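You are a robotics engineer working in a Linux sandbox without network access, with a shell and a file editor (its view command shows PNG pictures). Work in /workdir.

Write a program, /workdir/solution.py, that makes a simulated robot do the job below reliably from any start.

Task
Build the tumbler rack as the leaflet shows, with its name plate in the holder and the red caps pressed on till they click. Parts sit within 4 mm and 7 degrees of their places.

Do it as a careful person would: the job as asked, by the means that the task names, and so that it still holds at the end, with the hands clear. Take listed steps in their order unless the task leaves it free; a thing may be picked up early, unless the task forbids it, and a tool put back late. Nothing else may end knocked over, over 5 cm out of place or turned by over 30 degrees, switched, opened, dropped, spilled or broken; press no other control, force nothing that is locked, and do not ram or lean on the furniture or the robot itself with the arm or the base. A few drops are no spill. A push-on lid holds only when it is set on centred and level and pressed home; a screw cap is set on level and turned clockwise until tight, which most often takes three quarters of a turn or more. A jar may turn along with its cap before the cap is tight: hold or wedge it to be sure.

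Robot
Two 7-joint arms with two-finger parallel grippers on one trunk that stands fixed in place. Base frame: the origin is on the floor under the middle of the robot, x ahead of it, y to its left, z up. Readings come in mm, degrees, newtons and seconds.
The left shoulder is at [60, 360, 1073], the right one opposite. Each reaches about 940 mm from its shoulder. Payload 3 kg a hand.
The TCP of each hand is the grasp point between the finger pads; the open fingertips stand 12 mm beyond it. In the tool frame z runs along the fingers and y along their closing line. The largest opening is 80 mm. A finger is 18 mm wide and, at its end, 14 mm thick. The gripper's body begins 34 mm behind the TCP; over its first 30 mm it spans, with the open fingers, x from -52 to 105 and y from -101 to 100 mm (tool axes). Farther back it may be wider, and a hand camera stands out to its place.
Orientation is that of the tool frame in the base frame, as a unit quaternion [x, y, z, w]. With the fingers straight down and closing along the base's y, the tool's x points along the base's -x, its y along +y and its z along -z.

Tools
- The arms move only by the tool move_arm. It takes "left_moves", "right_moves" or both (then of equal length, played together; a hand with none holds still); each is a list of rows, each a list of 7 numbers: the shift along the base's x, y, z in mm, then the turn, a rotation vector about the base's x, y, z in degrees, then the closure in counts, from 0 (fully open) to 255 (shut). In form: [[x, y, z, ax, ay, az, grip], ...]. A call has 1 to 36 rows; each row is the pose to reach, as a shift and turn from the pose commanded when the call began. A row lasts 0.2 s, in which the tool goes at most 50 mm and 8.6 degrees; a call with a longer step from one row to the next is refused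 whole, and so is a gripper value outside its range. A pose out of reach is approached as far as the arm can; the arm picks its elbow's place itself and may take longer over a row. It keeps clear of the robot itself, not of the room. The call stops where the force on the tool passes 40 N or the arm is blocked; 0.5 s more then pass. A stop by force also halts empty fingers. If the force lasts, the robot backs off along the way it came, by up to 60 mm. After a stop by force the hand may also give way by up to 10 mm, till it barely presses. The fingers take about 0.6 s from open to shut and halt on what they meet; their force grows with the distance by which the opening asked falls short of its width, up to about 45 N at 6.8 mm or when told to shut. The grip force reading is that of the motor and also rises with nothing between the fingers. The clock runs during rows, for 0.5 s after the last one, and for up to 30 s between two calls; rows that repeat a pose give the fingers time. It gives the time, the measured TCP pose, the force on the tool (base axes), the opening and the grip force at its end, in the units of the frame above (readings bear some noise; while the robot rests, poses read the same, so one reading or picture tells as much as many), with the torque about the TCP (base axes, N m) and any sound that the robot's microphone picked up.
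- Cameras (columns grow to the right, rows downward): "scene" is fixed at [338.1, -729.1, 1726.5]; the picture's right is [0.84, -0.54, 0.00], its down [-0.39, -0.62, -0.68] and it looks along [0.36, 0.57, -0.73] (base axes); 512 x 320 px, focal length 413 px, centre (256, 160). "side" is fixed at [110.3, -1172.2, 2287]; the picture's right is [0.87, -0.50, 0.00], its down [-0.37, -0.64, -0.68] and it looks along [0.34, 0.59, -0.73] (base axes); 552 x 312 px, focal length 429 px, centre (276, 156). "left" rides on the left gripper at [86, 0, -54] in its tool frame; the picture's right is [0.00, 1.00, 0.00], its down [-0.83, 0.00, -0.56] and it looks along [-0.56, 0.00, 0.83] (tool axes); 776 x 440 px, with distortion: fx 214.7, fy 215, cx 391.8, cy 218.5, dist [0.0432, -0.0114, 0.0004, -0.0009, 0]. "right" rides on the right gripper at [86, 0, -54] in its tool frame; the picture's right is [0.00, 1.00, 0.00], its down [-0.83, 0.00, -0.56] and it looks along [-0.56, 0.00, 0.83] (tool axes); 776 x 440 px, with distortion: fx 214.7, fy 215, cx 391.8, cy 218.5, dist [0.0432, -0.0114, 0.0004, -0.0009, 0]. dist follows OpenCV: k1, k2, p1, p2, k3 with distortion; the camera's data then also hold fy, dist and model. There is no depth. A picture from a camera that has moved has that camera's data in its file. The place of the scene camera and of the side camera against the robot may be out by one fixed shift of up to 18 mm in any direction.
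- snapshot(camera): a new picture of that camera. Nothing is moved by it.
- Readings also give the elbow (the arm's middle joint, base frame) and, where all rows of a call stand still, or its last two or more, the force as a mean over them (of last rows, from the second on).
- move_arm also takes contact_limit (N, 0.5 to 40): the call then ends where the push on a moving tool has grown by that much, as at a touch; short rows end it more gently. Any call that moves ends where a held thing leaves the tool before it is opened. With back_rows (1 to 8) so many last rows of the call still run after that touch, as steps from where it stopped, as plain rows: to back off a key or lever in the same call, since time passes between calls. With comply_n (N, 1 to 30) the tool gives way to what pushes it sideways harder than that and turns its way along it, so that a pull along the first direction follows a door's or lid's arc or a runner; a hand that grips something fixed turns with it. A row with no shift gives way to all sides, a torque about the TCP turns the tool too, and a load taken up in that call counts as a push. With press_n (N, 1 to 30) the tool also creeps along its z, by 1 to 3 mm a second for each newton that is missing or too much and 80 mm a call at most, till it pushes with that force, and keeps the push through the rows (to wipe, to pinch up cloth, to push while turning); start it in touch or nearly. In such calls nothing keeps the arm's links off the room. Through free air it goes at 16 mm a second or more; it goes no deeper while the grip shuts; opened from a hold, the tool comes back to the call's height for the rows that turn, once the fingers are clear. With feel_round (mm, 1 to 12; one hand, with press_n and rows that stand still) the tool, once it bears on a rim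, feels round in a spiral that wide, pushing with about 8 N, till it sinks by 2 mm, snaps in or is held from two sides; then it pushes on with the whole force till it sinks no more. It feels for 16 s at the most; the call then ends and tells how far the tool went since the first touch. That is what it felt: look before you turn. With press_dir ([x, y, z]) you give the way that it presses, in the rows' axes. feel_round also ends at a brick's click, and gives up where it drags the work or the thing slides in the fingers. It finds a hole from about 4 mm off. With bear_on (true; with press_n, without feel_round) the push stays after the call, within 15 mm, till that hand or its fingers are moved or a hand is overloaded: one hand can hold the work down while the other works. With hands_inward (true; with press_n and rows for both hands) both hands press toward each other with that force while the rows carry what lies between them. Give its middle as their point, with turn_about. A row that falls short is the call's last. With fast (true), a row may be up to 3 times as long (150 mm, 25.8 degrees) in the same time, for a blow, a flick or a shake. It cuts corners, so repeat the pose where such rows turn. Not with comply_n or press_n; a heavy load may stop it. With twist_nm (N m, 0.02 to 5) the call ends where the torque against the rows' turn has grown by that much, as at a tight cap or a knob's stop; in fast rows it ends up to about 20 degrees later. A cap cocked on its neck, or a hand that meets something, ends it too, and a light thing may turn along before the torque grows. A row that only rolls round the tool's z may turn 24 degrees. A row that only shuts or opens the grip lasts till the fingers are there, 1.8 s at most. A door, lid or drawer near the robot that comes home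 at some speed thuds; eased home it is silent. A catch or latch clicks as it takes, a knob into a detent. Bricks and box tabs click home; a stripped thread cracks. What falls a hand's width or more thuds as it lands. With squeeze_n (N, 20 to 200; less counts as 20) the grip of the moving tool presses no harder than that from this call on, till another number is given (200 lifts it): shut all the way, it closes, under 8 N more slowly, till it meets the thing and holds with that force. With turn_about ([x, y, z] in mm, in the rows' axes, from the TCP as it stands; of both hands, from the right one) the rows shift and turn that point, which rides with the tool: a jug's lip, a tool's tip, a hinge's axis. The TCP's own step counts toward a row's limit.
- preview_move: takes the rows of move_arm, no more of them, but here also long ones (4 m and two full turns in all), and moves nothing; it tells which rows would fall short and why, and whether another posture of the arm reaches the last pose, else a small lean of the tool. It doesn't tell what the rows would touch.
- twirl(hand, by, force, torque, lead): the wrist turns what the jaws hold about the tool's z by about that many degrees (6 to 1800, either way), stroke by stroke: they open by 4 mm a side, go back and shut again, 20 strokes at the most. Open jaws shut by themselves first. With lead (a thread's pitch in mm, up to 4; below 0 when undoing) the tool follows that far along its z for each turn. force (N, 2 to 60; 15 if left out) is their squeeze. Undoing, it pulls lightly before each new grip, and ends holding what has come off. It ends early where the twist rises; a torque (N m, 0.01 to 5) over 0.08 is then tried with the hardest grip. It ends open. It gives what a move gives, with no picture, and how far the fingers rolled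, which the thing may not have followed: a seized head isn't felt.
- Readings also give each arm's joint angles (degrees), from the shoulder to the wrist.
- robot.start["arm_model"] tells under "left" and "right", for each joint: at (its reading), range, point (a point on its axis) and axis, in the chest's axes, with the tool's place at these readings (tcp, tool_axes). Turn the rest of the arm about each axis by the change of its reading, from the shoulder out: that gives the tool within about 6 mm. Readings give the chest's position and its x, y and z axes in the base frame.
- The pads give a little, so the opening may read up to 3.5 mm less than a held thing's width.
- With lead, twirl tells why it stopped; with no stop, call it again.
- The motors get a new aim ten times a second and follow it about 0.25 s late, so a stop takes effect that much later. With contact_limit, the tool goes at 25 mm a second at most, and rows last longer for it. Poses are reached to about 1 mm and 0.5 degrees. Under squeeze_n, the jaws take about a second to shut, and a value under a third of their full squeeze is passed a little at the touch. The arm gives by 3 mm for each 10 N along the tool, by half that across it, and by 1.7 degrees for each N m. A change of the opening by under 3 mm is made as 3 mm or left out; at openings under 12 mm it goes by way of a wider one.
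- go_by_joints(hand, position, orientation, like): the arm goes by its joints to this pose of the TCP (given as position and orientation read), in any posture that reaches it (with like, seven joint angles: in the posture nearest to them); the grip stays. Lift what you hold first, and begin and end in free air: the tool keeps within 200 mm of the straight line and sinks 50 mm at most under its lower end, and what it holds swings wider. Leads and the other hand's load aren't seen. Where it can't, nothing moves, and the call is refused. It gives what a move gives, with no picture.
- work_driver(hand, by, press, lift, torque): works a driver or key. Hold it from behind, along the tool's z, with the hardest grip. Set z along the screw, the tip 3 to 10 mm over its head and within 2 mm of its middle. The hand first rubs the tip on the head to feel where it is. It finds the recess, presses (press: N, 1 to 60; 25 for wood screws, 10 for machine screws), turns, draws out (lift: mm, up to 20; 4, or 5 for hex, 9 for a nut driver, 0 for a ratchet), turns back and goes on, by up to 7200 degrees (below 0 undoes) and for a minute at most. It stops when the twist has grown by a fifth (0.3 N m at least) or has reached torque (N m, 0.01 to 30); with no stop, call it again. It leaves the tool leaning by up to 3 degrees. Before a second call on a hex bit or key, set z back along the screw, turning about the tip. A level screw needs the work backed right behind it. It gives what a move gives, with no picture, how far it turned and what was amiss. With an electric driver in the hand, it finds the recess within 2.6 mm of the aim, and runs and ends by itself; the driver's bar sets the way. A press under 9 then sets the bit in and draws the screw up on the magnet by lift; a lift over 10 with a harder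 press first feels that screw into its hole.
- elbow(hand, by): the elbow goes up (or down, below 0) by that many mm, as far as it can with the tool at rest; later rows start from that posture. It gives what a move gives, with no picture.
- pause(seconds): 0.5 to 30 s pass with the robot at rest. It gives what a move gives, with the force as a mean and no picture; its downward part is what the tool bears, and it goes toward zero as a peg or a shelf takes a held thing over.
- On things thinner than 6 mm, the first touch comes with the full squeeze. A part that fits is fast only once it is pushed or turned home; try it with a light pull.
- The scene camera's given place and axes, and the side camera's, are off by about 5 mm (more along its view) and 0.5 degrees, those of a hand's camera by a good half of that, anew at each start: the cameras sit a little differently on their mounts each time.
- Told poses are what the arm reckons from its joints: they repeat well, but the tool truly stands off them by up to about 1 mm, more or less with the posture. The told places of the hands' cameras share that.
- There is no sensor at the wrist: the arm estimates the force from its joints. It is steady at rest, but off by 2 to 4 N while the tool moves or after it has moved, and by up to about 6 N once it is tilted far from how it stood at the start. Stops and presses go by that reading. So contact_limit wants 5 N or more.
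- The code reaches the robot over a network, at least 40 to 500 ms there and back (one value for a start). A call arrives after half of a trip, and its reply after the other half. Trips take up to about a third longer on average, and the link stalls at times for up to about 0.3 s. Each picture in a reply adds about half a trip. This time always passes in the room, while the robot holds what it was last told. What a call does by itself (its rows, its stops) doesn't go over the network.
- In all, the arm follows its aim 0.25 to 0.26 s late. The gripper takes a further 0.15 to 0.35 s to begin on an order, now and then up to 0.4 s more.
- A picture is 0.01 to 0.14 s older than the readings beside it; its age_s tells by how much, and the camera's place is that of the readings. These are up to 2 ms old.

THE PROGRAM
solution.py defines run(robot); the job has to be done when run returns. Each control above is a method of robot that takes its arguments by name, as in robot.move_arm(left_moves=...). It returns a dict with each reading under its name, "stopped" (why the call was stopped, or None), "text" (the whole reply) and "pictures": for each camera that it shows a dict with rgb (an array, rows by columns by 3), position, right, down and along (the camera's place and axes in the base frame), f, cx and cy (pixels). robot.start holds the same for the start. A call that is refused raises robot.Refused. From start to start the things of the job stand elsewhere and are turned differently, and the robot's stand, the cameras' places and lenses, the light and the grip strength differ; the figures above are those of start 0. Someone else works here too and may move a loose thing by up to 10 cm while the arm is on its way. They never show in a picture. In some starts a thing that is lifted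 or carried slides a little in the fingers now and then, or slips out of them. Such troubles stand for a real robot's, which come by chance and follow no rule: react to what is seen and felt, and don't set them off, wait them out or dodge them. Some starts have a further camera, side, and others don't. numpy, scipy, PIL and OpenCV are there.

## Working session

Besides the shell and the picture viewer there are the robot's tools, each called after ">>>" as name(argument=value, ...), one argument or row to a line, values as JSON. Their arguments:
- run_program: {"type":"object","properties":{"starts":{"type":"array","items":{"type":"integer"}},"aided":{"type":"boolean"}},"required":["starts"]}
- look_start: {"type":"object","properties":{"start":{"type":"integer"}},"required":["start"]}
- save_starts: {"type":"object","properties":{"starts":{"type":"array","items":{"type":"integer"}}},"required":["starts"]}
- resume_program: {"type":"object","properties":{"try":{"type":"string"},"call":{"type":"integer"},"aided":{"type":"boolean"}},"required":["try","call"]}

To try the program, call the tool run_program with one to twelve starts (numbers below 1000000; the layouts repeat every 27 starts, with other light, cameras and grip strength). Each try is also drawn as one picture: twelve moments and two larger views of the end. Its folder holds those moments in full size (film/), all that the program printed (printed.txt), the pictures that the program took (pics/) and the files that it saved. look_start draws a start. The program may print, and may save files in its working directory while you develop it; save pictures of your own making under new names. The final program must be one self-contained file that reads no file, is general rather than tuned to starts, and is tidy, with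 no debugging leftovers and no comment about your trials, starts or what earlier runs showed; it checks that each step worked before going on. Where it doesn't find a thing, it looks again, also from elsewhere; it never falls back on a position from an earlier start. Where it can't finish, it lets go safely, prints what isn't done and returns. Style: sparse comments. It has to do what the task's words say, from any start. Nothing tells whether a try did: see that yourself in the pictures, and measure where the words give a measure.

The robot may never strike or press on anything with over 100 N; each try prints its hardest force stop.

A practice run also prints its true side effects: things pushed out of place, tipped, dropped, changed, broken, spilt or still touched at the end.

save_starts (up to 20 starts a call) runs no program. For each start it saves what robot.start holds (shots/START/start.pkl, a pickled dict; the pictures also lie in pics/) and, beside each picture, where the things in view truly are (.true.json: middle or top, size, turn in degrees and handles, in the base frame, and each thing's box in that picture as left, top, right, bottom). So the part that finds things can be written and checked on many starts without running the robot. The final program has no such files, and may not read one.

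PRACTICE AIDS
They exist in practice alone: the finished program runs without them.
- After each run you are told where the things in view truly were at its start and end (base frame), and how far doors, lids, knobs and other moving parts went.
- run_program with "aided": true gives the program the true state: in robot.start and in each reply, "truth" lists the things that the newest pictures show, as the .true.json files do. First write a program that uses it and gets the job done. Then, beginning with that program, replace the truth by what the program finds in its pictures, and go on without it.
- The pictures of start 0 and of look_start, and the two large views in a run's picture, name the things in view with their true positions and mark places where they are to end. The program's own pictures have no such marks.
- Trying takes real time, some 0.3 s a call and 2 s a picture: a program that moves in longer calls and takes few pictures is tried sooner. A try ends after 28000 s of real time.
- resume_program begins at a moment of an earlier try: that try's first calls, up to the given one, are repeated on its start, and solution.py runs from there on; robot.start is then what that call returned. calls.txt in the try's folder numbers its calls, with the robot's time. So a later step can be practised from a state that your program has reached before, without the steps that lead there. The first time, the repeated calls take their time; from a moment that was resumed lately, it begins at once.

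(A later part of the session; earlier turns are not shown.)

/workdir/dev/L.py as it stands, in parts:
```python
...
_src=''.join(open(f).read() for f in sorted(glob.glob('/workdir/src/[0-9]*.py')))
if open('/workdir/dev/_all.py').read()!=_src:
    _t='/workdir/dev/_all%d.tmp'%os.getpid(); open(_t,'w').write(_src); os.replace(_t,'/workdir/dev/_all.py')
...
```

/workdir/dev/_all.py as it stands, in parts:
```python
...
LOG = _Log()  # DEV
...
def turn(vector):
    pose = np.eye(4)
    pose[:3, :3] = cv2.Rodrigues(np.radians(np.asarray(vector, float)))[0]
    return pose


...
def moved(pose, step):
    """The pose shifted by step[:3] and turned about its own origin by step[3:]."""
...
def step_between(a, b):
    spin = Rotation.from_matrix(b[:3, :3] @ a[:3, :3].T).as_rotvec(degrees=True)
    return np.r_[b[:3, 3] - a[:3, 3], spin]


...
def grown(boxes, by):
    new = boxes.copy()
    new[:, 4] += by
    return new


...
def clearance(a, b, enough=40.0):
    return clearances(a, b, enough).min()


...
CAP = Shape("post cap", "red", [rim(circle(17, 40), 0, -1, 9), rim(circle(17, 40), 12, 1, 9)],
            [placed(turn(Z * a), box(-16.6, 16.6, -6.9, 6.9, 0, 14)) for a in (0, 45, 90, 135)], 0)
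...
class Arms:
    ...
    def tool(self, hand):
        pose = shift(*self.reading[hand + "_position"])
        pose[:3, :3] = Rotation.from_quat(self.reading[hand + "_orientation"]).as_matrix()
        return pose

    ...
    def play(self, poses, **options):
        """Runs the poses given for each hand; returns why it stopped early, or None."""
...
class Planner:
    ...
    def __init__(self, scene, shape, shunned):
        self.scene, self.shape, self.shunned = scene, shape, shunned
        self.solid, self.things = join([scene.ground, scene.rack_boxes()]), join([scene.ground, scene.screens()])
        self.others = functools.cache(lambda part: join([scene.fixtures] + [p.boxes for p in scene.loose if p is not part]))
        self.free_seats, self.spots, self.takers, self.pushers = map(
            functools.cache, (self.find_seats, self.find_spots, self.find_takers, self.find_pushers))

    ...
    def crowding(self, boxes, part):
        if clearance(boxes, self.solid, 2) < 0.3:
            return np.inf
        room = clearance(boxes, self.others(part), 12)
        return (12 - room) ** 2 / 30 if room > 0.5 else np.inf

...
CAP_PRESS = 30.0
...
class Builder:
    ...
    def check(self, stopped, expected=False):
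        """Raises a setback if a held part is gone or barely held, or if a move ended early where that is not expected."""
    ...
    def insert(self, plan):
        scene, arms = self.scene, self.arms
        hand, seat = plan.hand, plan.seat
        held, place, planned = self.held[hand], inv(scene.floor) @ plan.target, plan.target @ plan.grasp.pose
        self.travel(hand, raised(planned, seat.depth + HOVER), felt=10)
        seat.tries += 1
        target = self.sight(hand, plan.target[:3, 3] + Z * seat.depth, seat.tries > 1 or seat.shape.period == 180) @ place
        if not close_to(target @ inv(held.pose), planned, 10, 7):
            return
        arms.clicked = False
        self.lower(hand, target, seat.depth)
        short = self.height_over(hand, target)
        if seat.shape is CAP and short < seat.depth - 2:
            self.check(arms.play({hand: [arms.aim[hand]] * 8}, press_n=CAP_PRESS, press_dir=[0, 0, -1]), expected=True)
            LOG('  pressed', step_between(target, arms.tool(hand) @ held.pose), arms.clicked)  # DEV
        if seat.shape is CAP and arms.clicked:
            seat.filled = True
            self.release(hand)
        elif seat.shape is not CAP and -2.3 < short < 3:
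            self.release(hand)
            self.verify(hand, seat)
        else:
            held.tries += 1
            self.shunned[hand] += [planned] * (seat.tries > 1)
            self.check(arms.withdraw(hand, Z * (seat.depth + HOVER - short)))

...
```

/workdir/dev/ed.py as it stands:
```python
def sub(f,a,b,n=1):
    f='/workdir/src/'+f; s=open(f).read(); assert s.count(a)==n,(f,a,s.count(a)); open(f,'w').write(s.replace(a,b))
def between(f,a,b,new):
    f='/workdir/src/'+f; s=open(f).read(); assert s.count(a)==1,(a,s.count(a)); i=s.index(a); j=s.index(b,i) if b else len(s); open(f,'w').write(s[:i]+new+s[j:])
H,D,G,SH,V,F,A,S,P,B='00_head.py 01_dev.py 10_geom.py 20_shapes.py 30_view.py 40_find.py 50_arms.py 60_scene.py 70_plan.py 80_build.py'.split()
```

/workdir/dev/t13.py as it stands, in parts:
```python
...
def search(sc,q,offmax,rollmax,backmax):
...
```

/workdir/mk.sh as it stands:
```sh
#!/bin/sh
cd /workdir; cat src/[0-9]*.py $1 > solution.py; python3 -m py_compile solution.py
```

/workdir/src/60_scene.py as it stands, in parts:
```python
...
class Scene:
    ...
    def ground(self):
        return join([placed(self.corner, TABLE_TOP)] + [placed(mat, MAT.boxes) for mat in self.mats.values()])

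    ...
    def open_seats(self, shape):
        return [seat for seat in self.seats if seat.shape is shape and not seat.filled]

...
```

```bash
cd /workdir && cat rs.sh lg.sh lb.sh; cat src/01_dev.py; grep -n "PLAN post cap\|#46[0-9] \|#45[0-9] " runs/036_start789/log.txt | cut -c1-200
```

```text
#!/bin/sh
# rs.sh run call : registers a mark for resuming
d=$(ls -d /workdir/runs/$1* | head -1); n=$(printf %03d $2); t=$(awk -v n=${3:-$2} '$1==n{print $2}' $d/calls.txt); cp $d/m$n.pkl /workdir/resume/$t.pkl; echo $d $2 $t
#!/bin/sh
# lg.sh run [from to]: brief log ; with range shows moves too
f=$(ls -d /workdir/runs/$1* | head -1)/log.txt
if [ -z "$2" ]; then grep -v -e "view #" -e "^      #" -e register -e "^ plan" -e confirm $f | sed -e 's/  */ /g' -e 's/\[ /[/g' | cut -c1-${W:-230}
else awk -v a=$2 -v b=$3 '/#[0-9]+/{match($0,/#[0-9]+/); n=substr($0,RSTART+1,RLENGTH-1)+0} n>=a&&n<=b' $f | sed -e 's/  */ /g' -e 's/\[ /[/g' -e 's/; the commanded pose.*//' | cut -c1-${W:-250}; fi
#!/bin/sh
W=320 ./lg.sh $1 | awk '/DROP/{f=1} f' | grep -v -e "^ mat" -e still -e unwound -e "slipped out" -e "^ seated" -e "^ inspect" -e "^ lowered" -e "^ held" | awk '!/^ not/ || $(NF-3)>0.42' | sed -e 's/np.float64//g' -e 's/ [0-9]* s real//' -e 's/ to \[[^]]*\] yaw [-0-9.]* tilt [-0-9.]* seat/ seat/' | awk '/^MARK/{m=$2; next} {print m, $0}' | cut -c1-${W2:-200}
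import pickle, time, os, traceback  # DEV
np.set_printoptions(suppress=True, precision=1, linewidth=200)  # DEV
class _Log:  # DEV
    n = 0; t0 = time.time(); file = None; robot = None  # DEV
    def start(s, robot):  # DEV
        s.file = open('log.txt', 'w'); s.calls = 0  # DEV
        class Counted:  # DEV
            def __getattr__(c, name):  # DEV
                a = getattr(robot, name)  # DEV
                if not callable(a) or name == 'Refused': return a  # DEV
                def f(*x, **k):  # DEV
                    s.calls += 1; return a(*x, **k)  # DEV
                return f  # DEV
        return Counted()  # DEV
    def move(s, arms, batch, options):  # DEV
        r = arms.reading  # DEV
        extra = [l for l in r['text'].split('\n') if not l.startswith(('left_', 'right_', 'chest', 'time_s', 'left joints', 'right joints', 'stops so'))]  # DEV
        for h, p in batch.items():  # DEV
            s('      #%d t%.0f' % (s.calls, r['time_s']), h[0], len(p), p[-1][:3, 3], lean_and_heading(h, p[-1])[[0, 1, 3]].round(), 'err', step_between(p[-1], arms.tool(h)), 'F', np.array(r[h + '_force']), 'M', np.round(r[h + '_moment'], 2).tolist() if options else '', 'gap', arms.gap(h), 'q', np.round(r[h + '_joint angles']).astype(int), options or '', ' | '.join(e[:200] for e in extra))  # DEV
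    def state(s, scene):  # DEV
        d = {k: v for k, v in scene.__dict__.items() if k not in ('arms', 'seats', 'loose')}  # DEV
        return dict(d, loose=[(p.shape.name, p.pose) for p in scene.loose], filled=[q.filled for q in scene.seats])  # DEV
    def restore(s, scene, d):  # DEV
        d = dict(d); names = {q.shape.name: q.shape for q in scene.seats}  # DEV
        for q, f in zip(scene.seats, d.pop('filled')): q.filled = f  # DEV
        scene.loose = [Part(names[n], p) for n, p in d.pop('loose')]; scene.__dict__.update(d)  # DEV
    def view(s, view, scene):  # DEV
        s('      view #%d' % s.calls, view.hand)  # DEV
        pickle.dump(dict(hand=view.hand, tool=view.tool, camera=view.camera, screens=view.screens, gap=scene.arms.gap(view.hand), picture={k: v for k, v in view.picture.items() if k != 'rgb'}, state=s.state(scene)), open('v%03d.pkl' % s.calls, 'wb'))  # DEV
    def mark(s, scene):  # DEV
        pickle.dump(s.state(scene), open('m%03d.pkl' % s.calls, 'wb')); s('MARK', s.calls, '%.0f s real' % (time.time() - s.t0))  # DEV
    def __call__(s, *a):  # DEV
        print(*['%.2f' % x if isinstance(x, (float, np.floating)) else ('%s yaw %.1f tilt %.1f' % (x[:3, 3], yaw_of(x), tilt_of(x)) if getattr(x, 'shape', 0) == (4, 4) else x) for x in a], flush=True, file=s.file)  # DEV
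LOG = _Log()  # DEV
608:PLAN post cap right 205.92 from [ 818.3 -201.   747.3] yaw -2.5 tilt 21.5 to [801.1 139.8 844. ] yaw -54.8 tilt 0.0 seat grasp [ 0.   0.  16.8] (34, 52) [ 16. -15.   0.  75.] [ 13. -36.   0.  20.]
633:PLAN post cap right 203.33 from [ 814.3 -453.6  748. ] yaw -19.2 tilt 0.0 to [818.2 -95.2 844. ] yaw -10.4 tilt 0.0 seat grasp [ 0.   0.  16.2] (34, 52) [ -7. -19.   0. -19.] [ -4. -20.   0. -10.]
657:PLAN post cap right 202.99 from [ 833.  -307.1  747.8] yaw -16.8 tilt 0.0 to [566.6 118.3 844. ] yaw -9.9 tilt 0.0 seat grasp [ 0.   0.  13.8] (34, 52) [-0. -0.  0. -2.] [ 0. -0.  0.  5.] 24.69 11
673:      #450 t893 r 2 [565.4 118.7 872.3] [-0.  3.  5.] err [ 0.6 -0.5 -0.2 -0.2  0.1 -0.1] F [-0.8  0.7 -1. ] M  gap 33.00 q [46 40 -4 89  5 53 35]  
674:      #451 t895 r 2 [565.4 118.7 855.3] [-0.  3.  5.] err [ 0.6  0.2  3.6  0.2 -0.2 -0.1] F [0.4 1.1 3.1] M [0.02, -0.12, 0.24] gap 33.00 q [46 41 -4 90  5 51 36] {'contact_limit': 10} 
676:      #452 t897 r 8 [566.  118.9 858.9] [0. 2. 5.] err [ 2.1  1.8 -3.7  0.  -0.5  0.1] F [-5.1 -4.3 29.4] M [-0.38, -0.08, 0.2] gap 33.00 q [46 42 -4 89  5 51 36] {'press_n': 30.0, 'press_dir': [0
678:      #453 t900 r 1 [568.1 120.7 855.2] [0. 2. 5.] err [ 0.6  0.2  0.3 -0.1 -0.   0. ] F [-1.7 -0.1 -2.6] M  gap 46.00 q [46 42 -4 89  5 51 36]  
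679:      #454 t901 r 2 [568.7 120.7 940.3] [0. 2. 5.] err [ -3.8  -2.  -20.3  -0.4   0.3  -0.1] F [-0.6 -0.4 -2.6] M  gap 46.00 q [46 36 -4 89  4 57 36]  
681:PLAN post cap right 206.12 from [ 919.1 -419.7  747.7] yaw 15.2 tilt 0.1 to [ 586.  -116.5  844. ] yaw 65.1 tilt 0.0 seat grasp [ 0.   0.  16.6] (34, 52) [-14. -24.   0. -30.] [ 10. -26.   0.  20.
682:      #457 t907 r 17 [ 919.  -419.7  819.4] [-14. -24. -30.] err [ 0.4 -0.6  0.5  0.2  0.3  0.1] F [-2.5 -0.2 -1.8] M  gap 52.00 q [  7  72 -18  51   4  34  32]  
683:      view #458 right
685:      #459 t909 r 3 [ 920.7 -420.7  783.3] [-14. -25. -30.] err [ 0.1 -0.2  1.3  0.5  0.2  0.2] F [-3.4 -0.1 -0.8] M  gap 52.00 q [  6  78 -18  45   4  34  32]  
686:      #460 t911 r 2 [ 920.7 -420.7  763.9] [-14. -25. -30.] err [-0.2  0.7 -0.9  0.1 -0.2 -0.3] F [-1.6  1.2 -2.5] M [-0.26, -0.12, 0.12] gap 52.00 q [  5  82 -18  41   4  34  34] {'contact_limit'
687:      #461 t914 r 1 [ 920.7 -420.5  763.6] [-14. -25. -30.] err [-0.1  0.6 -0.5  0.1 -0.1 -0.2] F [-1.5  1.3 -2.4] M  gap 32.50 q [  5  82 -18  41   4  34  34]  
688:      #462 t915 r 3 [ 920.6 -420.3  791.5] [-14. -25. -30.] err [-0.2 -0.  -0.2 -0.2  0.3 -0. ] F [-1.1 -0.3 -3.7] M  gap 32.50 q [  6  77 -19  47   4  34  33]  
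690:      #464 t922 r 25 [ 585.5 -116.7  890.8] [  9. -26.  20.] err [-0.   0.5 -0.4 -0.2 -0.  -0.1] F [-0.7 -0.8 -0.8] M  gap 32.50 q [ 36  18 -11 138  -5  -4  11]  
691:      #465 t923 r 1 [ 585.5 -116.7  880.8] [  9. -26.  20.] err [-0.1  0.4 -0.3 -0.2 -0.  -0.1] F [-0.4 -0.5 -1.2] M [-0.08, -0.03, 0.25] gap 32.50 q [ 36  19 -11 138  -5  -5  11] {'contact_limit'
692:      view #466 right
697:      #467 t928 r 2 [ 585.5 -116.4  873.3] [  9. -25.  20.] err [ 0.   0.2  0.3 -0.  -0.1 -0. ] F [ 0.5 -0.3 -1.3] M  gap 32.50 q [ 33  20  -8 138  -5  -4  11]  
698:      #468 t930 r 2 [ 585.5 -116.4  856.3] [  9. -25.  20.] err [ 0.3  0.1 11.7  0.3 -0.5  0. ] F [-1.2  0.   1.1] M [-0.13, -0.05, 0.06] gap 32.50 q [ 33  21  -8 138  -5  -5  11] {'contact_limit'
700:      #469 t931 r 1 [ 585.8 -116.3  880.2] [  9. -25.  20.] err [-0.8 -1.   0.2 -0.3  0.4 -0.1] F [-0.3  0.5 -2.2] M  gap 32.50 q [ 33  19  -8 138  -5  -3  11]  
764:PLAN post cap right 201.52 from [ 759.9 -188.7  744.8] yaw -4.2 tilt 19.4 to [ 586.1 -117.6  844. ] yaw -9.6 tilt 0.0 seat grasp [ 0.   0.  13.8] (34, 52) [19. -1.  0. 86.] [ 0. -0.  0. 80.] 90.43
781:PLAN post cap right 202.54 from [ 794.9 -151.9  740.3] yaw 7.7 tilt 0.0 to [ 587.9 -116.2  844. ] yaw 5.2 tilt 0.0 seat grasp [ 0.   0.  15.2] (34, 52) [10.  1. -0. 98.] [10.  1. -0. 95.] 38.08 23
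```

```bash
cd /workdir && cp -r src /tmp/src_v11 && python3 - <<'E'
import sys; sys.path.insert(0,'/workdir/dev')
from ed import *
sub(B,'''        if seat.shape is CAP and short < seat.depth - 2:
            self.check(arms.play({hand: [arms.aim[hand]] * 8}, press_n=CAP_PRESS, press_dir=[0, 0, -1]), expected=True)
            LOG('  pressed', step_between(target, arms.tool(hand) @ held.pose), arms.clicked)  # DEV
''','''        if seat.shape is CAP and short < seat.depth + 3:
            press = dict(press_n=CAP_PRESS, press_dir=[0, 0, -1], **{"feel_round": 3} if short > seat.depth - 2 else {})
            self.check(arms.play({hand: [arms.aim[hand]] * 8}, **press), expected=True)
            LOG('  pressed', step_between(target, arms.tool(hand) @ held.pose), arms.clicked)  # DEV
''')
E
./mk.sh; ls runs/036_start789/m4*; sed -n 698,699p runs/036_start789/log.txt; sed -n 676p runs/036_start789/log.txt;  ./rs.sh 036_start789 454
```

```text
runs/036_start789/m402.pkl
runs/036_start789/m420.pkl
runs/036_start789/m437.pkl
runs/036_start789/m454.pkl
      #468 t930 r 2 [ 585.5 -116.4  856.3] [  9. -25.  20.] err [ 0.3  0.1 11.7  0.3 -0.5  0. ] F [-1.2  0.   1.1] M [-0.13, -0.05, 0.06] gap 32.50 q [ 33  21  -8 138  -5  -5  11] {'contact_limit': 10} stopped in row 2 (right hand): the force on the tool changed by as much as was asked; the commanded pose now lies on the row's line, as far along as the tool got
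  lowered [ 0.5  0.2  8.8  0.3 -0.5  0. ]
      #452 t897 r 8 [566.  118.9 858.9] [0. 2. 5.] err [ 2.1  1.8 -3.7  0.  -0.5  0.1] F [-5.1 -4.3 29.4] M [-0.38, -0.08, 0.2] gap 33.00 q [46 42 -4 89  5 51 36] {'press_n': 30.0, 'press_dir': [0, 0, -1]} heard: snap
/workdir/runs/036_start789 454 901.1
```

>>> resume_program(
  try="036_start789",
  call=454,
)

```text
start 789: the program ran to its end; ended at 940 s after 19 calls; force stops 0; side effects: none; picture: runs/037_start789/film.png
truly, at the start (base frame, mm): rack floor middle [775.0, -23.0, 752.0], turned -90.0 degrees; corner post middle [938.0, -360.0, 793.0], turned -175.0 degrees; corner post middle [762.0, -296.0, 801.0], turned 136.0 degrees; corner post middle [768.0, -380.0, 801.0], turned -115.0 degrees; corner post middle [947.0, -477.0, 793.0], turned 33.0 degrees; rack wall middle [775.0, 394.0, 788.0], turned 0.0 degrees; rack wall middle [775.0, 363.0, 788.0], turned 0.0 degrees; rack wall middle [775.0, 332.0, 788.0], turned 0.0 degrees; rack wall middle [775.0, 301.0, 788.0], turned 0.0 degrees; lower divider middle [775.0, 270.0, 787.0], turned 0.0 degrees; upper divider middle [775.0, 208.0, 787.0], turned 0.0 degrees; lower divider middle [775.0, 239.0, 787.0], turned 0.0 degrees; upper divider middle [775.0, 177.0, 787.0], turned 0.0 degrees; name plate middle [685.0, -335.0, 773.0], turned -90.0 degrees; post cap middle [796.0, -225.0, 755.0], turned -159.0 degrees; post cap middle [814.0, -454.0, 755.0], turned 50.0 degrees
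truly, at the end (base frame, mm): rack floor middle [687.0, 11.0, 752.0], turned -85.0 degrees; corner post middle [566.0, 119.0, 800.0], turned -175.0 degrees; corner post middle [822.0, -95.0, 800.0], turned -175.0 degrees; corner post middle [801.0, 140.0, 800.0], turned -176.0 degrees; corner post middle [587.0, -116.0, 800.0], turned 95.0 degrees; rack wall middle [577.0, 1.0, 804.0], turned -85.0 degrees; rack wall middle [684.0, 130.0, 804.0], turned 5.0 degrees; rack wall middle [812.0, 22.0, 804.0], turned -85.0 degrees; rack wall middle [704.0, -106.0, 804.0], turned 5.0 degrees; lower divider middle [655.0, 7.0, 803.0], turned -85.0 degrees; upper divider middle [698.0, -29.0, 803.0], turned 5.0 degrees; lower divider middle [734.0, 14.0, 803.0], turned -85.0 degrees; upper divider middle [691.0, 50.0, 803.0], turned 5.0 degrees; name plate middle [552.0, -1.0, 771.0], turned -85.0 degrees; post cap middle [801.0, 140.0, 852.0], turned 100.0 degrees; post cap middle [822.0, -95.0, 852.0], turned 60.0 degrees
The rack is built.
```

```bash
cd /workdir && W=330 ./lg.sh 037_start789 0 30 | tail -22
```

```text
 view #4 right
 confirm post cap 0.86 34 0.99 [1.6 -1.2 -0.5 -0.1 -0.2 0.3]
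 #5 t910 r 3 [920.6 -420.8 783.3] [-14. -25. -30.] err [0.2 0.4 0.7 0.4 0.1 -0.1] F [-3.2 0.4 -0.7] M gap 52.00 q [6 78 -18 45 4 34 32] 
 #6 t911 r 2 [920.6 -420.8 763.8] [-14. -25. -30.] err [-0.2 -0.5 -1.2 0. -0.3 0. ] F [-1.4 1.3 -1.8] M [-0.26, -0.02, 0.12] gap 52.00 q [5 82 -18 41 4 34 33] {'contact_limit': 8} 
 #7 t913 r 1 [920.5 -420.9 763.5] [-14. -25. -30.] err [0.1 -0.1 -0.4 -0.1 0.1 -0. ] F [-2.1 0.3 -2.5] M gap 32.50 q [5 82 -18 40 4 34 33] 
 #8 t915 r 3 [920.6 -421. 791.4] [-14. -25. -30.] err [-0.1 -0.4 -0.5 -0.1 0.2 -0. ] F [-1.1 -0.5 -3.6] M gap 32.50 q [6 77 -18 47 4 34 32] 
 plan post cap right 0.56 from [920.4 -421.4 775. ] yaw 15.5 tilt 0.2 to [586. -116.5 844. ] yaw 65.1 tilt 0.0 seat grasp [0.1 -0.1 15.9] (32, 80.0) [-14. -24. 0. -30.] [10. -26. 0. 20.] 10.68 307.99
 #10 t922 r 25 [586.1 -116.5 890.9] [10. -26. 20.] err [-0.5 -0.1 -0.2 -0.1 0.2 -0. ] F [-0.7 -0.2 -0.7] M gap 32.50 q [34 18 -10 138 -5 -4 11] 
 #11 t923 r 1 [586.1 -116.5 880.9] [10. -26. 20.] err [-0.5 -0.3 -0.5 -0. 0.2 -0.1] F [-0.3 -0.2 -1.1] M [-0.13, -0.02, 0.27] gap 32.50 q [34 19 -10 138 -5 -5 11] {'contact_limit': 9} 
 view #12 right
 register right 0.53 0.44 1027 [0.6 -0.1 -0.4 0.1 0.3 -0.2]
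 register again right 0.53 0.46 1027 [-0.6 0.2 -0.3 0.1 0.3 0. ]
 still 0.76 slid 0.76
 held 0.76 [76.2] 28 [-0.9 -0. -0.4 0.1 -0.8 -0. ] [1.4 0.5 0.7 0.7 1.9 0.8] [0. 0. 0.]
 #14 t929 r 2 [586.3 -116.4 873.2] [9. -25. 20.] err [0.2 0.4 0.8 0.1 -0.2 0.2] F [-0.5 -1.4 -1.7] M gap 32.50 q [32 20 -8 138 -5 -5 10] 
 #15 t930 r 2 [586.3 -116.4 856.2] [9. -25. 20.] err [1.5 0.4 4.1 0.3 -0.8 0.2] F [0.6 0.5 4.9] M [-0.17, -0.13, 0.21] gap 32.50 q [32 22 -8 137 -5 -7 10] {'contact_limit': 10} 
 lowered [1.7 0.5 1.1 0.3 -0.8 0.2]
 #16 t933 r 8 [587.8 -116. 860.3] [10. -26. 20.] err [1.1 0.6 -3.2 0.2 -0.3 0. ] F [-4.7 -2.3 29.8] M [-0.13, -0.08, 0.24] gap 32.50 q [32 23 -8 137 -4 -8 10] {'press_n': 30.0, 'press_dir': [0, 0, -1]} heard: snap
 pressed [2.9 1.2 -2.1 0.5 -1.1 0.2] True
 #17 t935 r 1 [588.9 -115.4 857.1] [10. -26. 20.] err [0.2 -0.5 -1.1 0.1 0.1 -0.1] F [-1.1 1. -1.6] M gap 45.50 q [32 23 -8 137 -4 -8 10] 
 #18 t937 r 2 [589.3 -116.4 940.8] [10. -26. 20.] err [-2.8 -1.1 -15.9 -0.7 0.8 -0. ] F [-1.8 -1.2 -1.2] M gap 45.50 q [34 12 -9 138 -5 2 10] 
 #19 t940 r 12 [540. -430. 1010.] [0. -0. -0.] err [0.2 0.5 0.1 0.2 0.1 -0.1] F [0.1 0.9 -2.6] M gap 45.50 q [9 -6 -17 135 -2 51 -6] 
```

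```bash
cd /workdir && cat > dev/t73.py <<'E'
import glob,re,collections
import numpy as np
np.set_printoptions(suppress=True,precision=2,linewidth=200)
def arr(s): return np.array(s.split(),float)
rows=[]
for f in sorted(glob.glob('/workdir/runs/0[34]*/log.txt')):
    L=open(f).read().split('\n'); run=f.split('/')[3]
    if run<'033': continue
    shape=None
    for i,l in enumerate(L):
        m=re.match(r'(PLAN| plan) (\w+ \w+) (\w+)',l)
        if m: shape=m[2]; seat=' seat ' in l
        if l.startswith('  lowered') and seat and shape=='post cap':
            s=arr(re.search(r'\[(.*?)\]',l)[1])
            a=re.findall(r'\[(.*?)\]',L[i-1]); b=re.findall(r'\[(.*?)\]',L[i-2])
            lean=arr(a[1]); h=np.radians(lean[2]); R=np.array([[np.cos(h),np.sin(h)],[-np.sin(h),np.cos(h)]])
            pitch=(R@lean[:2])[1]
            if 'pressed' in L[i+2] and 'True' in L[i+2]:
                p=arr(re.search(r'\[(.*?)\]',L[i+2])[1]); F=arr(re.findall(r'\[(.*?)\]',L[i+1])[3])
            else: p=np.full(6,np.nan);F=np.full(3,np.nan)
            rows.append([lean[2],pitch,*(R@s[:2]),s[2],*(R@p[:2]),*(R@F[:2]),*s[:2],*p[:2],*F[:2],*arr(b[2])[:2]])
r=np.array(rows)
print('head pitch | low tx ty z | pressed tx ty | F tx ty | low x y | pressed x y | F x y | before x y')
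for lo,hi in ((-90,-30),(-30,-15),(-15,15),(15,30),(30,90)):
    q=r[(r[:,1]>=lo)&(r[:,1]<hi)]; print(lo,hi,len(q),np.nanmean(q,0),(q[:,4]>4).sum())
print(np.nanstd(r,0))
E
python3 dev/t73.py
```

```text
head pitch | low tx ty z | pressed tx ty | F tx ty | low x y | pressed x y | F x y | before x y
-90 -30 7 [ 22.71 -39.53   0.54   0.06   2.71   2.51   1.78  -3.72  -2.54   0.53   0.29   1.9    2.47  -2.77  -3.55   0.26  -0.09] 1
-30 -15 25 [ 31.24 -24.69   0.74  -0.05   2.31   2.46  -0.11  -4.4   -0.6    0.67   0.32   2.15   1.25  -4.02  -2.85   0.2    0.08] 5
-15 15 64 [29.39 -3.4   0.74  0.04  1.61  2.39 -0.19 -3.59  0.42  0.69  0.43  2.41  1.34 -5.01 -2.46  0.15  0.03] 4
15 30 4 [107.75  24.47  -0.01  -0.34   3.55   1.07  -1.82  -2.21   5.74   0.28   0.08   1.27   1.6   -4.77  -3.9    0.02   0.25] 1
30 90 29 [167.24  43.09  -0.15  -0.14   1.5   -1.94  -0.7    2.18   2.79   0.17   0.24   1.93   1.44  -2.6   -3.52   0.13   0.02] 4
[75.91 25.81  0.62  0.44  2.47  2.28  1.21  3.53  3.84  0.5   0.4   0.91  0.96  2.02  1.92  0.38  0.35]
```

```bash
cd /workdir && grep -n -A8 "def grown\|def clearance" src/10_geom.py; grep -n "ground" src/60_scene.py
```

```text
100:def grown(boxes, by):
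101-    new = boxes.copy()
102-    new[:, 4] += by
103-    return new
104-
105-
106-def corners(boxes):
107-    return (boxes[:, None, 0] + (CORNERS * boxes[:, None, 4]) @ boxes[:, 1:4]).reshape(-1, 3)
108-
--
110:def clearances(a, b, enough=40.0):
111-    """For each box of a, a lower bound on its distance from the boxes of b, by separating axes."""
112-    span_a = np.einsum("nij,ni->nj", np.abs(a[:, 1:4]), a[:, 4])
113-    span_b = np.einsum("nij,ni->nj", np.abs(b[:, 1:4]), b[:, 4])
114-    apart = (np.abs(a[:, None, 0] - b[None, :, 0]) - span_a[:, None] - span_b[None]).max(-1)
115-    least = np.full(len(a), float(enough))
116-    i, j = np.nonzero(apart < enough)
117-    if len(i):
118-        a, b = a[i], b[j]
--
129:def clearance(a, b, enough=40.0):
130-    return clearances(a, b, enough).min()
131-
132-
133-def free_sight(eye, rays, boxes):
134-    """How far each unit ray from the eye goes before it meets a box."""
135-    free = np.full(len(rays), 5000, np.float32)
136-    for middle, *axes, half in boxes:
137-        to_box, axes = middle - eye, np.array(axes)
68:    def ground(self):
124:        return join([self.ground, self.screens()]
185:        return (clearance(placed(pose, shape.boxes), self.ground) > -slack
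234:            image = white_evidence(view, self.ground[:1], join([self.ground[1:], screens]), self.clutter)
```

```bash
cd /workdir && python3 - <<'E'
import sys; sys.path.insert(0,'/workdir/dev')
from ed import *
sub(P,'''        self.others = functools.cache(lambda part''','''        self.verges = grown(scene.ground[1:], (4, 4, 0))
        self.others = functools.cache(lambda part''')
sub(P,'''        return (12 - room) ** 2 / 30 if room > 0.5 else np.inf''','''        return (12 - room) ** 2 / 30 + 2 * (clearance(boxes, self.verges, 0) < 0) if room > 0.5 else np.inf''')
sub(B,'''        arms.clicked = False
''','''        arms.clicked = False
        if seat.shape is CAP and seat.tries == 1 and len(scene.open_seats(CAP)) % 2: target = moved(target, turn(Z * (LOG.calls * 137))[:3, 0] * 2.3); LOG('  OFFSET')  # DEV
''')
E
sed -n 66,72p src/60_scene.py; python3 final.py; ./mk.sh; python3 -c "
for l in (5,10,12,19,20,23,25,0,3,8,14,17): print(l,[n for n in range(1031,1200) if n%27==l])"
```

```text
    @property
    def ground(self):
        return join([placed(self.corner, TABLE_TOP)] + [placed(mat, MAT.boxes) for mat in self.mats.values()])

    @property
    def fixtures(self):
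2228 lines; longest 124 ; over 125: 0
5 [1031, 1058, 1085, 1112, 1139, 1166, 1193]
10 [1036, 1063, 1090, 1117, 1144, 1171, 1198]
12 [1038, 1065, 1092, 1119, 1146, 1173]
19 [1045, 1072, 1099, 1126, 1153, 1180]
20 [1046, 1073, 1100, 1127, 1154, 1181]
23 [1049, 1076, 1103, 1130, 1157, 1184]
25 [1051, 1078, 1105, 1132, 1159, 1186]
0 [1053, 1080, 1107, 1134, 1161, 1188]
3 [1056, 1083, 1110, 1137, 1164, 1191]
8 [1034, 1061, 1088, 1115, 1142, 1169, 1196]
14 [1040, 1067, 1094, 1121, 1148, 1175]
17 [1043, 1070, 1097, 1124, 1151, 1178]
```

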